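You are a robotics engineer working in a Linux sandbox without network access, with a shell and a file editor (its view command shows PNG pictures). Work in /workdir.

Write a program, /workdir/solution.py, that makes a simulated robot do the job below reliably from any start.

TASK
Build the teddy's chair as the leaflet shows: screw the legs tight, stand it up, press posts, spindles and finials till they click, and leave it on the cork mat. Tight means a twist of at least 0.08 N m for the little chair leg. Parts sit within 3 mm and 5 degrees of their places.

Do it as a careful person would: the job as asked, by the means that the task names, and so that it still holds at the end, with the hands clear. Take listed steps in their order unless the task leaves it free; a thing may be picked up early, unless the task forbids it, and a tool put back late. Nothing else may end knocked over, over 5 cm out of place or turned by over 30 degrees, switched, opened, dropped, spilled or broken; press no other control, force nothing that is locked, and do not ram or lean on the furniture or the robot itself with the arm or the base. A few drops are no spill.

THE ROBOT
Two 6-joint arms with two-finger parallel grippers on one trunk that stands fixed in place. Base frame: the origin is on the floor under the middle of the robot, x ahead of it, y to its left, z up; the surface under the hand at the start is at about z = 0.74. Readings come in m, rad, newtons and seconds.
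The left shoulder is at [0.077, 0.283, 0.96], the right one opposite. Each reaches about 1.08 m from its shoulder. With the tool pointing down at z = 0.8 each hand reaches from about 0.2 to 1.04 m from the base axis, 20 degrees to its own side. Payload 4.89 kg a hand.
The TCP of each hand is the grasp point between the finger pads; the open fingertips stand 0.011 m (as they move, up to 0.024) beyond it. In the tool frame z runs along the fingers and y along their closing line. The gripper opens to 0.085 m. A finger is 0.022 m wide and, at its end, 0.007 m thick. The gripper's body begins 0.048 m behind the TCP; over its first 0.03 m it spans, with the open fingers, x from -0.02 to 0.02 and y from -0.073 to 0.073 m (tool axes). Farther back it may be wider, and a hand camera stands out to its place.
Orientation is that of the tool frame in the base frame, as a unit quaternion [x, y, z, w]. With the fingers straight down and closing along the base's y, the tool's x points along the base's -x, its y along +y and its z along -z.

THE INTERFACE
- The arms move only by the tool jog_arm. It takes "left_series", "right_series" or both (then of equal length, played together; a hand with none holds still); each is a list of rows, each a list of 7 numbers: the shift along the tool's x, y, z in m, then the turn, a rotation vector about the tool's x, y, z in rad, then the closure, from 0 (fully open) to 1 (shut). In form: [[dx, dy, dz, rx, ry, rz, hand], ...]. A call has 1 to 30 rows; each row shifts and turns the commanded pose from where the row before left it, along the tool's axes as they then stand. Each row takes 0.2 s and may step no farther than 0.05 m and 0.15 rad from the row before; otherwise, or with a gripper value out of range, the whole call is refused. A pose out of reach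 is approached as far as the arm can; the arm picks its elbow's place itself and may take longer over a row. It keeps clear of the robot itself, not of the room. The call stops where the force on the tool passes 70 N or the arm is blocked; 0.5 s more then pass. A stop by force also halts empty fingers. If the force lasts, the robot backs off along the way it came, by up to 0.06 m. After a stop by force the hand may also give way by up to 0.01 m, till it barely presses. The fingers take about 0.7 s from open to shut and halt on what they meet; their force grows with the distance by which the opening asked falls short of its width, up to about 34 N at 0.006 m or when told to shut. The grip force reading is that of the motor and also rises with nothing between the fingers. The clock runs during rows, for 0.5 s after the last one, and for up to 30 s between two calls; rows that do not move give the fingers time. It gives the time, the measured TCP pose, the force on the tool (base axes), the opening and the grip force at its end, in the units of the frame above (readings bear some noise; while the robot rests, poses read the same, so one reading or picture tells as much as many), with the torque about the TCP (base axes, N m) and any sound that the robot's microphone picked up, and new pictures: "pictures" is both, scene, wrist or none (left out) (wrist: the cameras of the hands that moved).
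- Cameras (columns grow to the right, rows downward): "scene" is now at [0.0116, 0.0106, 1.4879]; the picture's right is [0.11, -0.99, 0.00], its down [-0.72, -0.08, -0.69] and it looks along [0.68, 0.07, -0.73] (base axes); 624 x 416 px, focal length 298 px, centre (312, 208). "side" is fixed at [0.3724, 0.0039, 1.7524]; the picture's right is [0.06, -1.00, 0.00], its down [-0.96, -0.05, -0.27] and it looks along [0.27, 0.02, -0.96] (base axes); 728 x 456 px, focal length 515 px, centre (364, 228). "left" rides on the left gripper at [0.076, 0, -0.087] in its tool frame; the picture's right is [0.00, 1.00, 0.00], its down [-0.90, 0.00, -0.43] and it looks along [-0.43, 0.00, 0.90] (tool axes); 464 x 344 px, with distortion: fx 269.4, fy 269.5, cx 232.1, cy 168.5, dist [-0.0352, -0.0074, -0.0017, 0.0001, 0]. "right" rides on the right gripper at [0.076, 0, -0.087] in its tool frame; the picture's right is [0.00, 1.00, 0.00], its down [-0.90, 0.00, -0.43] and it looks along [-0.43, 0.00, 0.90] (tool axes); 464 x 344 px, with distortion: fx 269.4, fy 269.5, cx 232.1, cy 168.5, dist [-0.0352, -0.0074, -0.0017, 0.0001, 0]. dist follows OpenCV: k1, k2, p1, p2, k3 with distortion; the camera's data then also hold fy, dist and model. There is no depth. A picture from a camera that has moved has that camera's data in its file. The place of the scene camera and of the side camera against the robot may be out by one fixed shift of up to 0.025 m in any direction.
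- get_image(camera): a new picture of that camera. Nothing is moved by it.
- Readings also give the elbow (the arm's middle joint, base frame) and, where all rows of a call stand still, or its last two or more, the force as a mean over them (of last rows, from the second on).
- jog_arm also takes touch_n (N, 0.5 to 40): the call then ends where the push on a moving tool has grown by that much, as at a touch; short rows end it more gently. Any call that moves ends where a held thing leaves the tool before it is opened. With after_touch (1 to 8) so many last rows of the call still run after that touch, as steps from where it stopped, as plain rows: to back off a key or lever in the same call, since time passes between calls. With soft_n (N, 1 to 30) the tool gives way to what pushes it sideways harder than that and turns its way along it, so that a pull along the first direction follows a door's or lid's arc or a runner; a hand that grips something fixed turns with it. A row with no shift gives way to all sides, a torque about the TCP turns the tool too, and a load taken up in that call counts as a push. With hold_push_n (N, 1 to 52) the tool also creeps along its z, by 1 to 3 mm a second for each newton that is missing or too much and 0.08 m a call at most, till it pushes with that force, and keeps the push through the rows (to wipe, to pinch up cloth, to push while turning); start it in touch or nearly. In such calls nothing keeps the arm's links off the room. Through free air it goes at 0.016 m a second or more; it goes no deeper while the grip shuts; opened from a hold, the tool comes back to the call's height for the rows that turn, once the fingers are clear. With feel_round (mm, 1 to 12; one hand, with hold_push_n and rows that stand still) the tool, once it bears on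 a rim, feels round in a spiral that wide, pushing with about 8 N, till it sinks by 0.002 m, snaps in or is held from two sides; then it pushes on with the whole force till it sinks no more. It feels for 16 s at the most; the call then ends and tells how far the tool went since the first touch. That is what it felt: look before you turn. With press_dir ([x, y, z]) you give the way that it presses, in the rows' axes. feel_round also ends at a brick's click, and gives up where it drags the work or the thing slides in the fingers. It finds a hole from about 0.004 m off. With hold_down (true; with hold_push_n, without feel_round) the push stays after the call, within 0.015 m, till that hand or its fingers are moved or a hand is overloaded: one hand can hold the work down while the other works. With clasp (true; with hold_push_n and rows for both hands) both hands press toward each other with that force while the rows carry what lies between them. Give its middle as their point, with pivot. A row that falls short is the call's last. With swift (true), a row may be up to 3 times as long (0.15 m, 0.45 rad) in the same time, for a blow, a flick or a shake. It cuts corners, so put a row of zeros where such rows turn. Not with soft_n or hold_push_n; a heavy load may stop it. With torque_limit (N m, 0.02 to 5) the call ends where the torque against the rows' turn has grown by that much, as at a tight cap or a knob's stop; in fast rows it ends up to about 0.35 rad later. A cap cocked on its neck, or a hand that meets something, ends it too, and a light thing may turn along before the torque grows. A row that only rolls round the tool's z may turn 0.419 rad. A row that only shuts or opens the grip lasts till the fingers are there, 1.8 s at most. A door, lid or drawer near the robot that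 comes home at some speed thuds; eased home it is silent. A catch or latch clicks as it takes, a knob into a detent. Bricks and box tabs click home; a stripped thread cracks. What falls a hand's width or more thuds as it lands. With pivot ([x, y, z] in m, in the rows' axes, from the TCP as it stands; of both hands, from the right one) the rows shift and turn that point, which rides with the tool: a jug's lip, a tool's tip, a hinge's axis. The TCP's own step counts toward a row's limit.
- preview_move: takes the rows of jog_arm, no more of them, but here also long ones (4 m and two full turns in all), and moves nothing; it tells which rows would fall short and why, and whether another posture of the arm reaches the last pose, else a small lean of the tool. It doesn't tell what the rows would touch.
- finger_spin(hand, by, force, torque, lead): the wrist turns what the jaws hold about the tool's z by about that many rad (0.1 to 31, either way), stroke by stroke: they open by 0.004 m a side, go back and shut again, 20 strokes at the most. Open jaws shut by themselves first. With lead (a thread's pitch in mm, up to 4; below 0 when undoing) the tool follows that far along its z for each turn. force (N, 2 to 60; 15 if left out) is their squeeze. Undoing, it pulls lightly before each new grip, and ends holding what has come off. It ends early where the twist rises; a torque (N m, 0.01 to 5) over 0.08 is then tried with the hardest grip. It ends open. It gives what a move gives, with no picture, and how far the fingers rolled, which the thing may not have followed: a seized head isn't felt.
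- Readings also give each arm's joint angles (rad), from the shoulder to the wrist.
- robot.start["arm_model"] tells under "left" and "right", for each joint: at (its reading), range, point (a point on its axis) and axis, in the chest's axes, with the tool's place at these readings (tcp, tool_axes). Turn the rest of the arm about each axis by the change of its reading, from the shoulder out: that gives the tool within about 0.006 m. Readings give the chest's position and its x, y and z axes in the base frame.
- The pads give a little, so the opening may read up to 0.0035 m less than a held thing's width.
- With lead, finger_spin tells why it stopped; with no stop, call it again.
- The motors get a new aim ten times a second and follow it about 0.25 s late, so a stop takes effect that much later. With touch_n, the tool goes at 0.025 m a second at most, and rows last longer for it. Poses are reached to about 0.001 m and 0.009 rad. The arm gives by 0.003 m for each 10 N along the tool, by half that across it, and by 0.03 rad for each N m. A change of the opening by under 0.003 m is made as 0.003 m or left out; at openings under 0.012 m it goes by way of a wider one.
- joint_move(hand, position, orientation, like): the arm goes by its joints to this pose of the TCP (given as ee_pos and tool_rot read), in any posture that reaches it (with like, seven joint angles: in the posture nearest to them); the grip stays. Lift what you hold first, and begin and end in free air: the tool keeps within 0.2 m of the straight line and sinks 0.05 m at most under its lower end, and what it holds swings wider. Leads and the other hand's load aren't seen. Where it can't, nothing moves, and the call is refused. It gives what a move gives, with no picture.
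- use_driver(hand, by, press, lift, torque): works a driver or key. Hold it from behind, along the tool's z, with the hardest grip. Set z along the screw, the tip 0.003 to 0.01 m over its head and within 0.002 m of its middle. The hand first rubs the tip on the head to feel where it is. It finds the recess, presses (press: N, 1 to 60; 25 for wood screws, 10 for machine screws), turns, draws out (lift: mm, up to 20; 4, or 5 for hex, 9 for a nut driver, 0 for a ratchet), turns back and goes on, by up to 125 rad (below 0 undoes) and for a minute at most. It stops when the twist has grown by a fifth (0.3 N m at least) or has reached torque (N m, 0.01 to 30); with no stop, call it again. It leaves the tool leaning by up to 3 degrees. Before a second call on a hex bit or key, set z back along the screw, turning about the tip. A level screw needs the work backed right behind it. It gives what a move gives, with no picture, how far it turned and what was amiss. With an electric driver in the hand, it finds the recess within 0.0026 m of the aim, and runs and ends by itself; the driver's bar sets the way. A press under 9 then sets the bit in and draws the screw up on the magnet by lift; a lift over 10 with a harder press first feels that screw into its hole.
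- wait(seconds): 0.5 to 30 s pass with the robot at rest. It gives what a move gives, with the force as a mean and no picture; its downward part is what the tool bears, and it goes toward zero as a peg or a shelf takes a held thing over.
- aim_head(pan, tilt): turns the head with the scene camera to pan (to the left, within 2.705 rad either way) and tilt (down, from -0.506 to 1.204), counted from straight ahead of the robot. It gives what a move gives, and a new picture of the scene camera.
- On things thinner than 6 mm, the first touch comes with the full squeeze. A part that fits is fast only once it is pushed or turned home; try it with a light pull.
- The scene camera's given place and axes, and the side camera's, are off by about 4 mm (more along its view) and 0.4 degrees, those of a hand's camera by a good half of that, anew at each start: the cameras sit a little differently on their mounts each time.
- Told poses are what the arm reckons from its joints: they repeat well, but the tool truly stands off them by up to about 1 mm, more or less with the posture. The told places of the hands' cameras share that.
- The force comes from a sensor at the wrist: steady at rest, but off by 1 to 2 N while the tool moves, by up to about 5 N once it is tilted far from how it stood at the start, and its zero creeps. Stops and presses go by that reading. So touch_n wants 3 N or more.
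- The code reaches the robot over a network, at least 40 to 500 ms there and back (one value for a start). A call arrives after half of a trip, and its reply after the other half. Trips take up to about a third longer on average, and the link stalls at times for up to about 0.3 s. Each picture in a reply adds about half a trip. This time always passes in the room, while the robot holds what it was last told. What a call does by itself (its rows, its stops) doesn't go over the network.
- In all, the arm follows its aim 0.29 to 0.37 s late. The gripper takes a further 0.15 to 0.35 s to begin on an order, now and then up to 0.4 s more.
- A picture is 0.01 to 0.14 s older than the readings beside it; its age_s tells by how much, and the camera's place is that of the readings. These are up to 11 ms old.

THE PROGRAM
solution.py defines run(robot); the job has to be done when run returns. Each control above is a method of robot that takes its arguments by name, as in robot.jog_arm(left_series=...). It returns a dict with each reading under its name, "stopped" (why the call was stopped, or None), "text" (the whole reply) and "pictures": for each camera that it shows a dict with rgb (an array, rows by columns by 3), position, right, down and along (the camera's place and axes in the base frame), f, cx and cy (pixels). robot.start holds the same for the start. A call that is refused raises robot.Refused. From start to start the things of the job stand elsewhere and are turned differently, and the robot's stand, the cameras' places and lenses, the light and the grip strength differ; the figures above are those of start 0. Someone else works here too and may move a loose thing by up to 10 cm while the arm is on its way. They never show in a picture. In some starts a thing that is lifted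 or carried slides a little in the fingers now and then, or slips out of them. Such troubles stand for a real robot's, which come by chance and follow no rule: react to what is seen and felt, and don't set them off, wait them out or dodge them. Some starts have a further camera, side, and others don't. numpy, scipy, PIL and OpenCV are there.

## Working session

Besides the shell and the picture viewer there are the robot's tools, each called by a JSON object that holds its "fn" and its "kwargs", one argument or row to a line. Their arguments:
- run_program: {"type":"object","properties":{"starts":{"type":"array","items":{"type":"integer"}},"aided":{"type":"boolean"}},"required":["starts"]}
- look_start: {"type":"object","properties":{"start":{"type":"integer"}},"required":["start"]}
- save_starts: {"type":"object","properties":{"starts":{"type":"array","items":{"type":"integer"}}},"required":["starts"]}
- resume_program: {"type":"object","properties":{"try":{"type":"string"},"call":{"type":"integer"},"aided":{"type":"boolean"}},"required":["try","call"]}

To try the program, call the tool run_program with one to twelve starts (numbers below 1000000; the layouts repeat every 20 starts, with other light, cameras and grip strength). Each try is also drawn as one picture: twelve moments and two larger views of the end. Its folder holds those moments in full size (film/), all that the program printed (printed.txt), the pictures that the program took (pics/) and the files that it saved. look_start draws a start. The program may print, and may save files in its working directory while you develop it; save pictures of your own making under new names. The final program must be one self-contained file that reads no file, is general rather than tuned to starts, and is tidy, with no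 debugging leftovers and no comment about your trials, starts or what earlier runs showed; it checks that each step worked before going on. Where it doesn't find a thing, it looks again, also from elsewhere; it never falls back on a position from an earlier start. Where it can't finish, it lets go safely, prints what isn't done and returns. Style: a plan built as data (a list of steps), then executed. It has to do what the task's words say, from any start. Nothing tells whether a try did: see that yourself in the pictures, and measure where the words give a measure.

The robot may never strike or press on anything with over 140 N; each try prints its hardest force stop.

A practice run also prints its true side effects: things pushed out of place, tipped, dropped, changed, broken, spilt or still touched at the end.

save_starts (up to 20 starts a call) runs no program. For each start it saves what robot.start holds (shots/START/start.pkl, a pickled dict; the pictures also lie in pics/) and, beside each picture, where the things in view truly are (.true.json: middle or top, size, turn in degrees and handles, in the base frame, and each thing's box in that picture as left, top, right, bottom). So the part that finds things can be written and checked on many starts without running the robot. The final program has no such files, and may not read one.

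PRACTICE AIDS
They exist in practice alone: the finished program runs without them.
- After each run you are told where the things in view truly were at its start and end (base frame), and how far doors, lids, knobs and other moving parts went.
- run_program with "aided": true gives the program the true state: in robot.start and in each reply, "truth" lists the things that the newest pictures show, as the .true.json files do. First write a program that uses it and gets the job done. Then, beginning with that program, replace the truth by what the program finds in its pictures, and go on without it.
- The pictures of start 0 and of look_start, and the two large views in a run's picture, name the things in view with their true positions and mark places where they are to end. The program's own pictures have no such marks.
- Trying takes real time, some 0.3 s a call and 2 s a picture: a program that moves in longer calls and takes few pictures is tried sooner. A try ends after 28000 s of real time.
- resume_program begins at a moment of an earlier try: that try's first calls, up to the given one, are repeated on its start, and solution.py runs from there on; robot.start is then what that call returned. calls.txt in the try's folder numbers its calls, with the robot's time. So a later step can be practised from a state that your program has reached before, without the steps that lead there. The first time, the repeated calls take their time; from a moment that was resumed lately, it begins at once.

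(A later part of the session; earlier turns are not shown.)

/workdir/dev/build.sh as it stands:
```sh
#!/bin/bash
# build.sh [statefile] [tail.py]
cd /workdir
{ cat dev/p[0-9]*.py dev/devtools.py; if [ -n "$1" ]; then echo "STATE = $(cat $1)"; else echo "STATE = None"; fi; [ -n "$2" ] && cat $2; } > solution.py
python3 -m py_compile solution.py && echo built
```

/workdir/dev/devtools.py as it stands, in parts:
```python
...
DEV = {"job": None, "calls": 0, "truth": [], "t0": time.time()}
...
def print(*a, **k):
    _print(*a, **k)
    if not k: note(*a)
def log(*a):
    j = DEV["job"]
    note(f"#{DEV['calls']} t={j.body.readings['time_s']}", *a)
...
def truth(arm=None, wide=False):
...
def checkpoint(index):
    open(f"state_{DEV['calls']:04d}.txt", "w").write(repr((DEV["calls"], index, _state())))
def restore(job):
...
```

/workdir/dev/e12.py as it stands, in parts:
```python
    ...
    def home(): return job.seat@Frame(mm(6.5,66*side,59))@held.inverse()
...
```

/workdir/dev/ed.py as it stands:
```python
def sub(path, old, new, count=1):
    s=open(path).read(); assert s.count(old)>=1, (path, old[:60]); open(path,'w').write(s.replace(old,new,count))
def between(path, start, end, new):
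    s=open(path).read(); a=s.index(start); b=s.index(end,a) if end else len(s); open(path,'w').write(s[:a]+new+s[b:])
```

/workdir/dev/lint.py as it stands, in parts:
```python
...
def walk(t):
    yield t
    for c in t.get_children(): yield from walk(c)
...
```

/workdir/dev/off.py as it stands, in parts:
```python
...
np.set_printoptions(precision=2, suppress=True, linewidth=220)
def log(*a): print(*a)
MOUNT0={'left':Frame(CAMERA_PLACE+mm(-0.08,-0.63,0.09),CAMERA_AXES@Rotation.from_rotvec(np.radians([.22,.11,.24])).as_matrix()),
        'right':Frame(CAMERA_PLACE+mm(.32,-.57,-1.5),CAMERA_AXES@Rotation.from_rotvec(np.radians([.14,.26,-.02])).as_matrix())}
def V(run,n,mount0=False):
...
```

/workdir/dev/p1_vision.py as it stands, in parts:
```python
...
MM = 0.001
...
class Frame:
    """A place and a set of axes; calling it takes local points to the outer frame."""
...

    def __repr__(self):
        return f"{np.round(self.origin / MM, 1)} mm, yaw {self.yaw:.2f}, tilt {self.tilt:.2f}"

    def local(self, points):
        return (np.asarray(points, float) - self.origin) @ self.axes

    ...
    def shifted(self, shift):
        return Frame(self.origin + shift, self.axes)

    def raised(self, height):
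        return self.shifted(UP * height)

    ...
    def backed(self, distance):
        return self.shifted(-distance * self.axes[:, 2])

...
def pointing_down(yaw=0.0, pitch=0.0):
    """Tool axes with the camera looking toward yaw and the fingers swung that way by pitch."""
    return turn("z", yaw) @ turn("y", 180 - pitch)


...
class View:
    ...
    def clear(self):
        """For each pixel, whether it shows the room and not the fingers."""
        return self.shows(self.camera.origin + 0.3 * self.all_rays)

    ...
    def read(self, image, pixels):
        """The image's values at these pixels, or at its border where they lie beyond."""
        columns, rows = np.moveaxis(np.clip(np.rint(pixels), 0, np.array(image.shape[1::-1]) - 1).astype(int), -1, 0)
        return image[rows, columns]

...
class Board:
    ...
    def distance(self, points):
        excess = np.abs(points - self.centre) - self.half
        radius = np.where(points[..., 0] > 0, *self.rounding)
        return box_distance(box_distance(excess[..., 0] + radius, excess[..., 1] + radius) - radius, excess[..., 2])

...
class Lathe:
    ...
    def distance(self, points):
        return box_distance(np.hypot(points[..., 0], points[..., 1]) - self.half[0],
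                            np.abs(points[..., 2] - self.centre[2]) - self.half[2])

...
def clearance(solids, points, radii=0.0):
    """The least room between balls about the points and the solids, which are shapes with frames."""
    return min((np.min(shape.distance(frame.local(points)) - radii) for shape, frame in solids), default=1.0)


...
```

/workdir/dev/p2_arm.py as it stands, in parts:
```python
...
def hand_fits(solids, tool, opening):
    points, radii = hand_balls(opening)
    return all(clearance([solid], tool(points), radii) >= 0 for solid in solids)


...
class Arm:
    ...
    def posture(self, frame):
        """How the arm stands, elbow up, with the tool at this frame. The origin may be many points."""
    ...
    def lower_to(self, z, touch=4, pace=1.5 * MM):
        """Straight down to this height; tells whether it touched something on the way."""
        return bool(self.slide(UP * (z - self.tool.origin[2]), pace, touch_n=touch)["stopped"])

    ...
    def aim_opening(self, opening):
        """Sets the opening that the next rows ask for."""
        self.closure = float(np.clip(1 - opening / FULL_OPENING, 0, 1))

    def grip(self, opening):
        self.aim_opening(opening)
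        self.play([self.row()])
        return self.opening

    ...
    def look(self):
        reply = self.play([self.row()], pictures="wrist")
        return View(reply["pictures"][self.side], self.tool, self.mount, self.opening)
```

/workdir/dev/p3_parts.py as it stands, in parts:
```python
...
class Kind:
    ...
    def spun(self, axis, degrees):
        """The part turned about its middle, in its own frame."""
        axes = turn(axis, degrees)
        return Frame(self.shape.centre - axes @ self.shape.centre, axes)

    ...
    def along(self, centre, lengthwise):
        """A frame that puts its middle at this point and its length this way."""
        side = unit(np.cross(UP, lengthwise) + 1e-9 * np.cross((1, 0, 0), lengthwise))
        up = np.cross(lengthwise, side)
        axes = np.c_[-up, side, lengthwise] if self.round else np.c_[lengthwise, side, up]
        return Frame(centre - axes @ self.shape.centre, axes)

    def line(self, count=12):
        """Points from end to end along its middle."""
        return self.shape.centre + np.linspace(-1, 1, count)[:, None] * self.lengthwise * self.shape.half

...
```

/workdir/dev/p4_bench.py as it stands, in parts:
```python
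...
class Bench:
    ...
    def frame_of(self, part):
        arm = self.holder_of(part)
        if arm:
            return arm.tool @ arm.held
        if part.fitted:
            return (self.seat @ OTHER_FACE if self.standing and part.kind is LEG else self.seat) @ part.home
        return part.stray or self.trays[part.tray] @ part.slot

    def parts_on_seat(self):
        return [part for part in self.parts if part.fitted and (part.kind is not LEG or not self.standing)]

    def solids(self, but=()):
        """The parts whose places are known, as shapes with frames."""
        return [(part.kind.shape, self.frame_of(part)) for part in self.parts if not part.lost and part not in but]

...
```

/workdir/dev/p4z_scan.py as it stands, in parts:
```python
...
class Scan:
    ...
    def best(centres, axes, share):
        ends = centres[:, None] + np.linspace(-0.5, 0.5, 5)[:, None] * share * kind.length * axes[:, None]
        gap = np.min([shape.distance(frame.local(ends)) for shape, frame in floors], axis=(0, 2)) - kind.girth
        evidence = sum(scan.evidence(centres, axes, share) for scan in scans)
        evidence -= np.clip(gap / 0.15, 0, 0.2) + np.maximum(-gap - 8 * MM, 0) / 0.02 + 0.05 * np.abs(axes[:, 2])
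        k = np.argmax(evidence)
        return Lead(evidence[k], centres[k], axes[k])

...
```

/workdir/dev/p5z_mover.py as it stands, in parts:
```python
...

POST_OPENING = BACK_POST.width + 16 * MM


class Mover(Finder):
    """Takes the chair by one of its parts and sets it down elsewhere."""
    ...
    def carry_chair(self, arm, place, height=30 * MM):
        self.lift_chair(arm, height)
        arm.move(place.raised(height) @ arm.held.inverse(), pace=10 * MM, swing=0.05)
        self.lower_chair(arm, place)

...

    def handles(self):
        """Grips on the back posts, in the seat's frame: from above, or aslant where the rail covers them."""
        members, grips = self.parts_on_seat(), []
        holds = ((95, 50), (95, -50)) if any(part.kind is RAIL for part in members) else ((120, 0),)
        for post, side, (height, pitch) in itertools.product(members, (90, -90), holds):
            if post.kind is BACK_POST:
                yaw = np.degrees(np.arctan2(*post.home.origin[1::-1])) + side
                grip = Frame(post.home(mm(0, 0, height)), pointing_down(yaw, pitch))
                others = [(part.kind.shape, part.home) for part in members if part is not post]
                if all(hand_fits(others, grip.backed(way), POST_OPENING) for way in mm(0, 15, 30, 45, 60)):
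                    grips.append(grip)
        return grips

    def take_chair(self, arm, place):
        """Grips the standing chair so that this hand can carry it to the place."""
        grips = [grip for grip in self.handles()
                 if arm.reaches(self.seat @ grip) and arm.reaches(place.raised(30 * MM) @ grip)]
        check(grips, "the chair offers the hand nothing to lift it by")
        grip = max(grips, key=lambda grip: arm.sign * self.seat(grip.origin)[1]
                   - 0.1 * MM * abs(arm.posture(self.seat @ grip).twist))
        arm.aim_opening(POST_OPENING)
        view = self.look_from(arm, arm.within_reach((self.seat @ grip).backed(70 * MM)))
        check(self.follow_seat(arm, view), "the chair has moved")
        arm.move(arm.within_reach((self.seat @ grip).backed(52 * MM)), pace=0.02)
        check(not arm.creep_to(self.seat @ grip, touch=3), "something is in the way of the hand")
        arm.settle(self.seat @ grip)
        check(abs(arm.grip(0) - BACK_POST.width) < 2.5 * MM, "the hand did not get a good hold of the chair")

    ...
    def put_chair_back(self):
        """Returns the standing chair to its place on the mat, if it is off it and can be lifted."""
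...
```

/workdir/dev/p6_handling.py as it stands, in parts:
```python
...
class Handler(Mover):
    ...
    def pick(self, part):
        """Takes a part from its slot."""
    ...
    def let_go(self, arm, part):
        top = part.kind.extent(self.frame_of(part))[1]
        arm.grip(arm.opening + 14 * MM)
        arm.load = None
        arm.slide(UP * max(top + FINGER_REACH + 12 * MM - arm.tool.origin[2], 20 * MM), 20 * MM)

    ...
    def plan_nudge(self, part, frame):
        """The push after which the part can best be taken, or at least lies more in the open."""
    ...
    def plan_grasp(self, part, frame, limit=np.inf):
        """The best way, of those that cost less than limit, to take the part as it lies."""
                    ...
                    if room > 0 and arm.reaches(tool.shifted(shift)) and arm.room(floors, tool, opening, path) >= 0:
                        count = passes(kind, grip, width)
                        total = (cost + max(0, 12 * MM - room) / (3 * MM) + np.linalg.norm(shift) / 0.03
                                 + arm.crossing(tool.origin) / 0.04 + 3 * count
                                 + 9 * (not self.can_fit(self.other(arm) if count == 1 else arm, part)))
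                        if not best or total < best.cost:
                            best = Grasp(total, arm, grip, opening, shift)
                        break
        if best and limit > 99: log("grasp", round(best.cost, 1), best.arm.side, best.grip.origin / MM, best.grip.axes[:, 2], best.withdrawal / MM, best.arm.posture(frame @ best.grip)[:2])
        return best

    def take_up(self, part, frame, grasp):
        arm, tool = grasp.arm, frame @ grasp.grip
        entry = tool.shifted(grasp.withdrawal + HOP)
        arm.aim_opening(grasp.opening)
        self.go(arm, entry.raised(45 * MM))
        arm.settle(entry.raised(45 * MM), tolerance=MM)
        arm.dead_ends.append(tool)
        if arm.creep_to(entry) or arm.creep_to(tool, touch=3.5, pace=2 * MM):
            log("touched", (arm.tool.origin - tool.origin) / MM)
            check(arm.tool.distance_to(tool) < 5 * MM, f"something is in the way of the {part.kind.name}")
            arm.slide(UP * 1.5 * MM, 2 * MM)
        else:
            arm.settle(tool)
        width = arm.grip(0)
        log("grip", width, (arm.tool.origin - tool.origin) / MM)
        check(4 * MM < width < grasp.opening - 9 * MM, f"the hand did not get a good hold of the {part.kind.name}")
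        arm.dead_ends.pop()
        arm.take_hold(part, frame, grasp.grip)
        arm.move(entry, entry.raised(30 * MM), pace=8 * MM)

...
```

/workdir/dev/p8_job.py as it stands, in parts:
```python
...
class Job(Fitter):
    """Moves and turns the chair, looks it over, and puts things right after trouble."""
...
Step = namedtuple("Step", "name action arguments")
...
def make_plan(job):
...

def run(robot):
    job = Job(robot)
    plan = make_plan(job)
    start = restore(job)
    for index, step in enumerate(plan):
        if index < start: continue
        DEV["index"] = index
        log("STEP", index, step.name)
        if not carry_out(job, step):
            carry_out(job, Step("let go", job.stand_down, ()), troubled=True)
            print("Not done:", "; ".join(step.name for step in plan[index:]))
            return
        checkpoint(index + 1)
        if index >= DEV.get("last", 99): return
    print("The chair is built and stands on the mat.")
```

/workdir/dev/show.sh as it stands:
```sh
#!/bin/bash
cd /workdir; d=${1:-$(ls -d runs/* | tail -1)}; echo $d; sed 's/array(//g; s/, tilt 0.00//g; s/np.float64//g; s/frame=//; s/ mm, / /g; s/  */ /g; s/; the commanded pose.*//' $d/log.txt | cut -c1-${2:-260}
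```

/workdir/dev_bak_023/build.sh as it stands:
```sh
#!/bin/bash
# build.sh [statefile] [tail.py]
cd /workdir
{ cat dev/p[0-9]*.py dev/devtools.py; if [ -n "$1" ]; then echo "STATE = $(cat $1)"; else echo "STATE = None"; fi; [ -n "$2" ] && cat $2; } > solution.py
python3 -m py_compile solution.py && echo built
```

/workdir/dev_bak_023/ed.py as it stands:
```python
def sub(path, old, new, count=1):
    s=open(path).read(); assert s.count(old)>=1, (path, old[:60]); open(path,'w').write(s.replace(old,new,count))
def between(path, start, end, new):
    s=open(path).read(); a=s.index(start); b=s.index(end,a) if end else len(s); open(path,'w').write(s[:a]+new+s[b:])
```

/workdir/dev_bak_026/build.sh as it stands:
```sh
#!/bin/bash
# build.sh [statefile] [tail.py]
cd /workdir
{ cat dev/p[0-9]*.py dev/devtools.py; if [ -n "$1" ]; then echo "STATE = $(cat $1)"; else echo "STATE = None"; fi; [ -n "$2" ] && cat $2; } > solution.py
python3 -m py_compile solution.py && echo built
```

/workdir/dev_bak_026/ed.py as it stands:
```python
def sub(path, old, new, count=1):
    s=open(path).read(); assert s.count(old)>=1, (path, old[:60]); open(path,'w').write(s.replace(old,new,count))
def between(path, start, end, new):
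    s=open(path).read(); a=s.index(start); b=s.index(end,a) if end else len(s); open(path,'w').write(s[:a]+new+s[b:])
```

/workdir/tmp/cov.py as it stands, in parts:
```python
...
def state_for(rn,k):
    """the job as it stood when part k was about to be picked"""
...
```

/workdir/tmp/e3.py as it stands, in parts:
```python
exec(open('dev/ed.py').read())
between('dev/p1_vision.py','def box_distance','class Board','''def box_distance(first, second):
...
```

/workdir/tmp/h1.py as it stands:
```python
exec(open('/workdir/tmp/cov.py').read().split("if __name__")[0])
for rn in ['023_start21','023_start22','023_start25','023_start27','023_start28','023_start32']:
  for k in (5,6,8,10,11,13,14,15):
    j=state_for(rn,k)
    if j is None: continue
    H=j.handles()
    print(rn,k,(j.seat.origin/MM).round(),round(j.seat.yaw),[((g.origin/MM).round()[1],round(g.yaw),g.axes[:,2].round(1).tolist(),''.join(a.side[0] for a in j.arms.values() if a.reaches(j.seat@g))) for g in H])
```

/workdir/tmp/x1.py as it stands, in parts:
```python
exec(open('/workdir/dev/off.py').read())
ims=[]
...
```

```bash
cd /workdir && cat > tmp/cov3.py <<'EOF'
exec(open('/workdir/tmp/cov.py').read().split("if __name__")[0])
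n,seed=int(sys.argv[1]),int(sys.argv[2]); ks=eval(sys.argv[3]); rng=np.random.default_rng(seed)
runs=['023_start%d'%s for s in (21,23,25,27,28,32)]; T=[]
while n:
    rn=rng.choice(runs); k=int(rng.choice(ks)); j=state_for(rn,k)
    if j is None: continue
    def trace(*a): T.append(a)
    part=j.parts[k]; kind=part.kind
    a=rng.uniform(0,2*np.pi); d=np.array([np.cos(a),np.sin(a),0]); c=j.seat(mm(rng.uniform(-90,90),rng.uniform(-95,95),0))
    c[2]=MAT_TOP if MAT.distance(j.mat.local([c[0],c[1],MAT_TOP-MM]))<0 else TABLE
    f=Frame(c) if kind is FINIAL and rng.random()<0.5 else kind.along(c+UP*9.3*MM,d)
    if kind is RAIL: f=f@kind.spun('x',90)
    if clearance(j.solids([part]),f(kind.line()))<8*MM: continue
    n-=1; t0=time.time(); part.stray=f; T.clear()
    g=j.plan_grasp(part,f)
    cc=j.seat.local(f(kind.shape.centre))/MM
    msg=f'OK cost {g.cost:.1f} lean {180-(f@g.grip).tilt:.0f} wd {np.linalg.norm(g.withdrawal)/MM:.0f}' if g else 'NONE'
    t1=time.time()
    if not g:
        try:
            o=j.plan_nudge(part,f); b=min(T,key=lambda t:t[-1]); msg+=f' nudge {o[0]:.1f} of {len(T)} lean {180-o[2].tilt:.0f} way {b[2].round(1)} {b[3]} grasp {b[4]} jams {b[5]} falls {b[6]}'
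        except Trouble: msg+=' NO NUDGE'
    print(rn[-2:],k,kind.name,cc.round(),round(f.tilt),f'{t1-t0:.0f}+{time.time()-t1:.0f}s',msg,flush=True)
EOF
(timeout 500 python3 tmp/cov3.py 16 1 "[14,15]" > tmp/c3a.txt 2>&1 &) ; timeout 500 python3 tmp/cov3.py 16 2 "[14,15]" > tmp/c3b.txt 2>&1; sleep 20; cat tmp/c3a.txt tmp/c3b.txt
```

```text
25 15 finial [ -64.   85. -131.] 0 4+0s OK cost 13.4 lean 30 wd 40
32 14 finial [ -16.    9. -131.] 0 0+2s NONE NO NUDGE
21 14 finial [ -17.  -56. -131.] 0 0+5s NONE nudge 27.8 of 4 lean 48 way [0.3 1.  0. ] 0.04 grasp None jams False falls False
21 15 finial [  -3.   91. -134.] 90 0+0s OK cost 9.5 lean 15 wd 40
25 15 finial [  22.   53. -134.] 90 0+3s NONE nudge 27.9 of 4 lean 48 way [-0.4 -0.9  0. ] 0.04 grasp None jams False falls False
28 15 finial [   5.   -8. -131.] 0 0+2s NONE NO NUDGE
25 14 finial [  65.   72. -131.] 0 3+0s OK cost 15.2 lean 30 wd 40
32 14 finial [  71.  -15. -134.] 90 1+0s OK cost 15.2 lean 30 wd 40
32 14 finial [  75.   62. -134.] 90 1+0s OK cost 17.1 lean 30 wd 40
23 14 finial [ -60.  -24. -131.] 0 1+5s NONE nudge 29.3 of 3 lean 42 way [0.7 0.7 0. ] 0.018000000000000002 grasp None jams False falls False
21 15 finial [ -19.  -94. -131.] 0 5+0s OK cost 14.5 lean 30 wd 40
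27 14 finial [  24.  -23. -134.] 90 0+2s NONE NO NUDGE
27 15 finial [  66.   25. -134.] 90 1+0s OK cost 16.9 lean 30 wd 40
23 14 finial [ -55.   94. -131.] 0 5+0s OK cost 14.5 lean 30 wd 40
28 14 finial [ -14.   31. -131.] 0 0+2s NONE NO NUDGE
23 15 finial [  41.  -26. -131.] 0 0+3s NONE nudge 30.8 of 2 lean 42 way [-1.  0.  0.] 0.018000000000000002 grasp None jams False falls False
32 14 finial [  57.  -78. -134.] 90 1+0s OK cost 14.9 lean 30 wd 40
28 15 finial [ -80.  -43. -134.] 90 0+8s NONE nudge 20.4 of 8 lean 48 way [-0.6  0.8  0. ] 0.018000000000000002 grasp 21.85604456151156 jams False falls False
23 15 finial [ -12.   32. -131.] 0 0+3s NONE nudge 29.6 of 1 lean 48 way [-0. -1.  0.] 0.018000000000000002 grasp None jams False falls False
23 15 finial [  33.  -21. -131.] 0 0+3s NONE nudge 29.5 of 2 lean 48 way [-1.  0.  0.] 0.018000000000000002 grasp None jams False falls False
23 14 finial [  70.   52. -131.] 0 2+0s OK cost 15.2 lean 30 wd 40
32 15 finial [  35.  -75. -131.] 0 1+0s OK cost 15.4 lean 30 wd 40
25 14 finial [  17.   69. -131.] 0 1+0s OK cost 16.3 lean 30 wd 40
25 15 finial [  59.   -0. -134.] 90 0+5s NONE nudge 28.4 of 8 lean 40 way [-0.9 -0.3  0. ] 0.018000000000000002 grasp None jams False falls False
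27 14 finial [ -51.  -76. -131.] 0 1+0s OK cost 15.2 lean 30 wd 40
27 15 finial [  72.   64. -131.] 0 3+0s OK cost 15.2 lean 30 wd 40
28 15 finial [  48.  -18. -131.] 0 0+5s NONE nudge 27.4 of 5 lean 48 way [-1.   0.1  0. ] 0.04 grasp None jams False falls False
32 14 finial [  19.  -74. -131.] 0 1+0s OK cost 15.2 lean 30 wd 40
32 15 finial [  -9.   -2. -134.] 90 0+2s NONE NO NUDGE
27 15 finial [  45.   14. -134.] 90 0+4s NONE nudge 27.0 of 4 lean 48 way [-1.  -0.3  0. ] 0.04 grasp None jams False falls False
21 14 finial [  77.   54. -131.] 0 3+0s OK cost 13.8 lean 30 wd 40
21 14 finial [  59.  -74. -131.] 0 2+0s OK cost 14.2 lean 30 wd 40
```

```bash
cd /workdir && python3 - <<'EOF'
exec(open('dev/ed.py').read())
between('dev/p5z_mover.py','    def handles(self):','    def take_chair','''    def handles(self):
        """Grips on the back posts, in the seat's frame: from above, or aslant where the rail covers them."""
        members, grips = self.parts_on_seat(), []
        for post in (part for part in members if part.kind is BACK_POST):
            outward = np.degrees(np.arctan2(*post.home.origin[1::-1]))
            if any(part.kind is RAIL for part in members):
                others = [(part.kind.shape, part.home) for part in members if part is not post]
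                slanted = (Frame(post.home(mm(0, 0, 90)), pointing_down(outward + side, 60)).backed(12 * MM)
                           for side in (90, -90, 125, -125))
                grips += [grip for grip in slanted if hand_fits(others, grip, BACK_POST.width + 10 * MM)]
            else:
                grips += [Frame(post.home(mm(0, 0, 120)), pointing_down(outward + side)) for side in (90, -90)]
        return grips

''')
sub('dev/p5z_mover.py','''POST_OPENING = BACK_POST.width + 16 * MM


''','')
sub('dev/p5z_mover.py','arm.aim_opening(POST_OPENING)','arm.aim_opening(BACK_POST.width + 14 * MM)')
EOF
sed -i 's/for k in (5,6,8,10,11,13,14,15)/for k in (13,14,15)/' tmp/h1.py; python3 tmp/h1.py 2>&1 | sed 's/np.float64//g' | cut -c1-330 | head -30; ls runs/026_start3[39]/state*; grep -n "STEP 2[0-3]" runs/026_start33/log.txt runs/026_start39/log.txt
```

```text
023_start21 13 [ 683. -111.  887.] 152 [((-66.0), 41, [0.0, 0.0, -1.0], 'l'), ((-66.0), -139, [-0.0, -0.0, -1.0], 'lr'), ((66.0), 139, [-0.0, 0.0, -1.0], 'lr'), ((66.0), -41, [0.0, -0.0, -1.0], 'lr')]
023_start21 14 [ 684. -110.  887.] 152 [((-73.0), 41, [0.7, 0.6, -0.5], ''), ((-76.0), 76, [0.2, 0.8, -0.5], 'l'), ((-65.0), -174, [-0.9, -0.1, -0.5], 'lr'), ((73.0), -41, [0.7, -0.6, -0.5], 'r'), ((65.0), 174, [-0.9, 0.1, -0.5], 'lr'), ((76.0), -76, [0.2, -0.8, -0.5], 'r')]
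023_start21 15 [ 685. -111.  887.] 152 [((-73.0), 41, [0.7, 0.6, -0.5], ''), ((-76.0), 76, [0.2, 0.8, -0.5], 'l'), ((-65.0), -174, [-0.9, -0.1, -0.5], 'lr'), ((73.0), -41, [0.7, -0.6, -0.5], 'r'), ((65.0), 174, [-0.9, 0.1, -0.5], 'lr'), ((76.0), -76, [0.2, -0.8, -0.5], 'r')]
023_start22 13 [ 676. -122.  887.] 143 [((-66.0), 41, [0.0, 0.0, -1.0], 'lr'), ((-66.0), -139, [-0.0, -0.0, -1.0], 'lr'), ((66.0), 139, [-0.0, 0.0, -1.0], 'lr'), ((66.0), -41, [0.0, -0.0, -1.0], 'lr')]
023_start22 14 [ 676. -122.  887.] 143 [((-73.0), 41, [0.7, 0.6, -0.5], ''), ((-76.0), 76, [0.2, 0.8, -0.5], 'l'), ((-65.0), -174, [-0.9, -0.1, -0.5], 'lr'), ((73.0), -41, [0.7, -0.6, -0.5], 'r'), ((65.0), 174, [-0.9, 0.1, -0.5], 'lr'), ((76.0), -76, [0.2, -0.8, -0.5], 'r')]
023_start22 15 [ 676. -202.  887.] 143 [((-73.0), 41, [0.7, 0.6, -0.5], ''), ((-76.0), 76, [0.2, 0.8, -0.5], ''), ((-65.0), -174, [-0.9, -0.1, -0.5], 'lr'), ((73.0), -41, [0.7, -0.6, -0.5], 'r'), ((65.0), 174, [-0.9, 0.1, -0.5], 'lr'), ((76.0), -76, [0.2, -0.8, -0.5], 'r')]
023_start25 13 [738.   7. 887.] 160 [((-66.0), 41, [0.0, 0.0, -1.0], 'l'), ((-66.0), -139, [-0.0, -0.0, -1.0], 'lr'), ((66.0), 139, [-0.0, 0.0, -1.0], 'lr'), ((66.0), -41, [0.0, -0.0, -1.0], 'lr')]
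023_start25 14 [738.   9. 887.] 161 [((-73.0), 41, [0.7, 0.6, -0.5], ''), ((-76.0), 76, [0.2, 0.8, -0.5], 'l'), ((-65.0), -174, [-0.9, -0.1, -0.5], 'lr'), ((73.0), -41, [0.7, -0.6, -0.5], 'r'), ((65.0), 174, [-0.9, 0.1, -0.5], 'lr'), ((76.0), -76, [0.2, -0.8, -0.5], 'r')]
023_start25 15 [738.   8. 887.] 161 [((-73.0), 41, [0.7, 0.6, -0.5], ''), ((-76.0), 76, [0.2, 0.8, -0.5], 'l'), ((-65.0), -174, [-0.9, -0.1, -0.5], 'lr'), ((73.0), -41, [0.7, -0.6, -0.5], 'r'), ((65.0), 174, [-0.9, 0.1, -0.5], 'lr'), ((76.0), -76, [0.2, -0.8, -0.5], 'r')]
023_start27 13 [751. -18. 887.] 161 [((-66.0), 41, [0.0, 0.0, -1.0], 'l'), ((-66.0), -139, [-0.0, -0.0, -1.0], 'lr'), ((66.0), 139, [-0.0, 0.0, -1.0], 'lr'), ((66.0), -41, [0.0, -0.0, -1.0], 'lr')]
023_start27 14 [752. -17. 887.] 161 [((-73.0), 41, [0.7, 0.6, -0.5], ''), ((-76.0), 76, [0.2, 0.8, -0.5], 'l'), ((-65.0), -174, [-0.9, -0.1, -0.5], 'lr'), ((73.0), -41, [0.7, -0.6, -0.5], 'r'), ((65.0), 174, [-0.9, 0.1, -0.5], 'lr'), ((76.0), -76, [0.2, -0.8, -0.5], 'r')]
023_start27 15 [750. -16. 887.] 162 [((-73.0), 41, [0.7, 0.6, -0.5], ''), ((-76.0), 76, [0.2, 0.8, -0.5], 'l'), ((-65.0), -174, [-0.9, -0.1, -0.5], 'lr'), ((73.0), -41, [0.7, -0.6, -0.5], 'r'), ((65.0), 174, [-0.9, 0.1, -0.5], 'lr'), ((76.0), -76, [0.2, -0.8, -0.5], 'r')]
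023_start28 13 [734. -72. 887.] 142 [((-66.0), 41, [0.0, 0.0, -1.0], 'lr'), ((-66.0), -139, [-0.0, -0.0, -1.0], 'lr'), ((66.0), 139, [-0.0, 0.0, -1.0], 'lr'), ((66.0), -41, [0.0, -0.0, -1.0], 'lr')]
023_start28 14 [734. -72. 887.] 142 [((-73.0), 41, [0.7, 0.6, -0.5], ''), ((-76.0), 76, [0.2, 0.8, -0.5], ''), ((-65.0), -174, [-0.9, -0.1, -0.5], 'lr'), ((73.0), -41, [0.7, -0.6, -0.5], 'r'), ((65.0), 174, [-0.9, 0.1, -0.5], 'lr'), ((76.0), -76, [0.2, -0.8, -0.5], 'lr')]
023_start28 15 [734. -71. 887.] 142 [((-73.0), 41, [0.7, 0.6, -0.5], ''), ((-76.0), 76, [0.2, 0.8, -0.5], ''), ((-65.0), -174, [-0.9, -0.1, -0.5], 'lr'), ((73.0), -41, [0.7, -0.6, -0.5], 'r'), ((65.0), 174, [-0.9, 0.1, -0.5], 'lr'), ((76.0), -76, [0.2, -0.8, -0.5], 'lr')]
023_start32 13 [649.  31. 887.] 176 [((-66.0), 41, [0.0, 0.0, -1.0], 'l'), ((-66.0), -139, [-0.0, -0.0, -1.0], 'lr'), ((66.0), 139, [-0.0, 0.0, -1.0], 'lr'), ((66.0), -41, [0.0, -0.0, -1.0], 'lr')]
023_start32 14 [649.  31. 887.] 176 [((-73.0), 41, [0.7, 0.6, -0.5], 'l'), ((-76.0), 76, [0.2, 0.8, -0.5], 'l'), ((-65.0), -174, [-0.9, -0.1, -0.5], 'lr'), ((73.0), -41, [0.7, -0.6, -0.5], 'r'), ((65.0), 174, [-0.9, 0.1, -0.5], 'lr'), ((76.0), -76, [0.2, -0.8, -0.5], 'r')]
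023_start32 15 [649.  32. 887.] 176 [((-73.0), 41, [0.7, 0.6, -0.5], 'l'), ((-76.0), 76, [0.2, 0.8, -0.5], 'l'), ((-65.0), -174, [-0.9, -0.1, -0.5], 'lr'), ((73.0), -41, [0.7, -0.6, -0.5], 'r'), ((65.0), 174, [-0.9, 0.1, -0.5], 'lr'), ((76.0), -76, [0.2, -0.8, -0.5], 'r')]
runs/026_start33/state_0003.txt
runs/026_start33/state_0015.txt
runs/026_start33/state_0017.txt
runs/026_start33/state_0030.txt
runs/026_start33/state_0032.txt
runs/026_start33/state_0074.txt
runs/026_start33/state_0118.txt
runs/026_start33/state_0165.txt
runs/026_start33/state_0213.txt
runs/026_start33/state_0239.txt
runs/026_start33/state_0257.txt
runs/026_start33/state_0278.txt
runs/026_start33/state_0308.txt
runs/026_start33/state_0337.txt
runs/026_start33/state_0369.txt
runs/026_start33/state_0420.txt
runs/026_start33/state_0440.txt
runs/026_start33/state_0492.txt
runs/026_start33/state_0508.txt
runs/026_start33/state_0526.txt
runs/026_start33/state_0550.txt
runs/026_start33/state_0567.txt
runs/026_start33/state_0570.txt
runs/026_start39/state_0003.txt
runs/026_start39/state_0015.txt
runs/026_start39/state_0017.txt
runs/026_start39/state_0030.txt
runs/026_start39/state_0032.txt
runs/026_start39/state_0074.txt
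runs/026_start39/state_0124.txt
runs/026_start39/state_0163.txt
runs/026_start39/state_0219.txt
runs/026_start39/state_0245.txt
runs/026_start39/state_0264.txt
runs/026_start39/state_0285.txt
runs/026_start39/state_0306.txt
runs/026_start39/state_0324.txt
runs/026_start39/state_0366.txt
runs/026_start39/state_0418.txt
runs/026_start39/state_0438.txt
runs/026_start39/state_0460.txt
runs/026_start39/state_0479.txt
runs/026_start39/state_0498.txt
runs/026_start39/state_0517.txt
runs/026_start39/state_0538.txt
runs/026_start39/state_0541.txt
runs/026_start33/log.txt:197:#508 t=1206.6 STEP 20 put on part 14 (top rail)
runs/026_start33/log.txt:206:#526 t=1250.8 STEP 21 press in part 15 (finial)
runs/026_start33/log.txt:216:#550 t=1298.1 STEP 22 press in part 16 (finial)
runs/026_start33/log.txt:225:#567 t=1333.8 STEP 23 look the chair over
runs/026_start39/log.txt:183:#479 t=1058.4 STEP 20 put on part 14 (top rail)
runs/026_start39/log.txt:192:#498 t=1100.8 STEP 21 press in part 15 (finial)
runs/026_start39/log.txt:202:#517 t=1140.5 STEP 22 press in part 16 (finial)
runs/026_start39/log.txt:212:#538 t=1179.7 STEP 23 look the chair over
```

```bash
cd /workdir && cat > tmp/tail_under.py <<'EOF'
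_carry_out = carry_out
def carry_out(job, step, troubled=False):
    if DEV["index"] == 21 and "under" not in DEV:
        DEV["under"] = True
        part, centre = job.parts[14], job.seat.origin.copy()
        place = job.seat.shifted(mm(-20, -150, 0))
        job.take_chair(job.right, place)
        job.carry_chair(job.right, place)
        job.pick(part)
        arm = job.left
        tool = Frame([*centre[:2], MAT_TOP + FINIAL.hold], pointing_down(0))
        job.go(arm, tool.raised(40 * MM))
        arm.lower_to(tool.origin[2] - 4 * MM)
        part.stray = job.frame_of(part)
        job.let_go(arm, part)
        job.put_chair_back()
        part.lost = True
        log("SET UP"); truth()
    return _carry_out(job, step, troubled)
EOF
bash dev/build.sh runs/026_start39/state_0498.txt tmp/tail_under.py && python3 dev/lint.py
```

```text
built
unknown attributes set()
```

{"fn": "resume_program", "kwargs": {
  "try": "026_start39",
  "call": 498,
  "aided": true
}}

```text
start 39: the program ran to its end; ended at 1421 s after 140 calls; force stops 0; side effects: none; picture: runs/027_start39/film.png
truly, at the start (base frame, m): cork mat top [0.739, 0.045, 0.744], turned -66.0 degrees; little chair seat middle [0.739, 0.045, 0.753], turned 114.0 degrees; armrest middle [0.746, 0.311, 0.773], turned -99.0 degrees; armrest middle [0.67, 0.412, 0.773], turned -9.0 degrees; top rail middle [0.63, -0.305, 0.777], turned -90.0 degrees; little chair leg middle [0.804, 0.427, 0.818], turned -99.0 degrees; little chair leg middle [0.794, 0.363, 0.818], turned -99.0 degrees; little chair leg middle [0.739, 0.437, 0.818], turned -99.0 degrees; little chair leg middle [0.73, 0.372, 0.818], turned -99.0 degrees; back post middle [0.81, -0.245, 0.824], turned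 -90.0 degrees; back post middle [0.81, -0.365, 0.824], turned -90.0 degrees; short arm post middle [0.695, -0.245, 0.789], turned -90.0 degrees; short arm post middle [0.695, -0.365, 0.789], turned -90.0 degrees; back spindle middle [0.753, -0.245, 0.821], turned -90.0 degrees; back spindle middle [0.78, -0.305, 0.821], turned -90.0 degrees; back spindle middle [0.753, -0.365, 0.821], turned -90.0 degrees
truly, at the end (base frame, m): cork mat top [0.741, 0.045, 0.744], turned -65.0 degrees; little chair seat middle [0.739, 0.02, 0.878], turned 95.0 degrees; armrest middle [0.726, 0.084, 0.952], turned 95.0 degrees; armrest middle [0.739, -0.046, 0.952], turned 95.0 degrees; top rail middle [0.682, 0.014, 1.029], turned 95.0 degrees; little chair leg middle [0.693, 0.063, 0.811], turned -93.0 degrees; little chair leg middle [0.785, -0.024, 0.811], turned -92.0 degrees; little chair leg middle [0.702, -0.032, 0.811], turned -92.0 degrees; little chair leg middle [0.776, 0.071, 0.811], turned -94.0 degrees; back post middle [0.675, 0.08, 0.951], turned -85.0 degrees; back post middle [0.687, -0.052, 0.951], turned -85.0 degrees; short arm post middle [0.768, 0.089, 0.916], turned -174.0 degrees; short arm post middle [0.78, -0.043, 0.916], turned 5.0 degrees; back spindle middle [0.678, 0.046, 0.949], turned 5.0 degrees; back spindle middle [0.684, -0.018, 0.949], turned 5.0 degrees; back spindle middle [0.681, 0.014, 0.949], turned 5.0 degrees
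press in part 15 (finial): the finial did not go in
The chair is built and stands on the mat.
```

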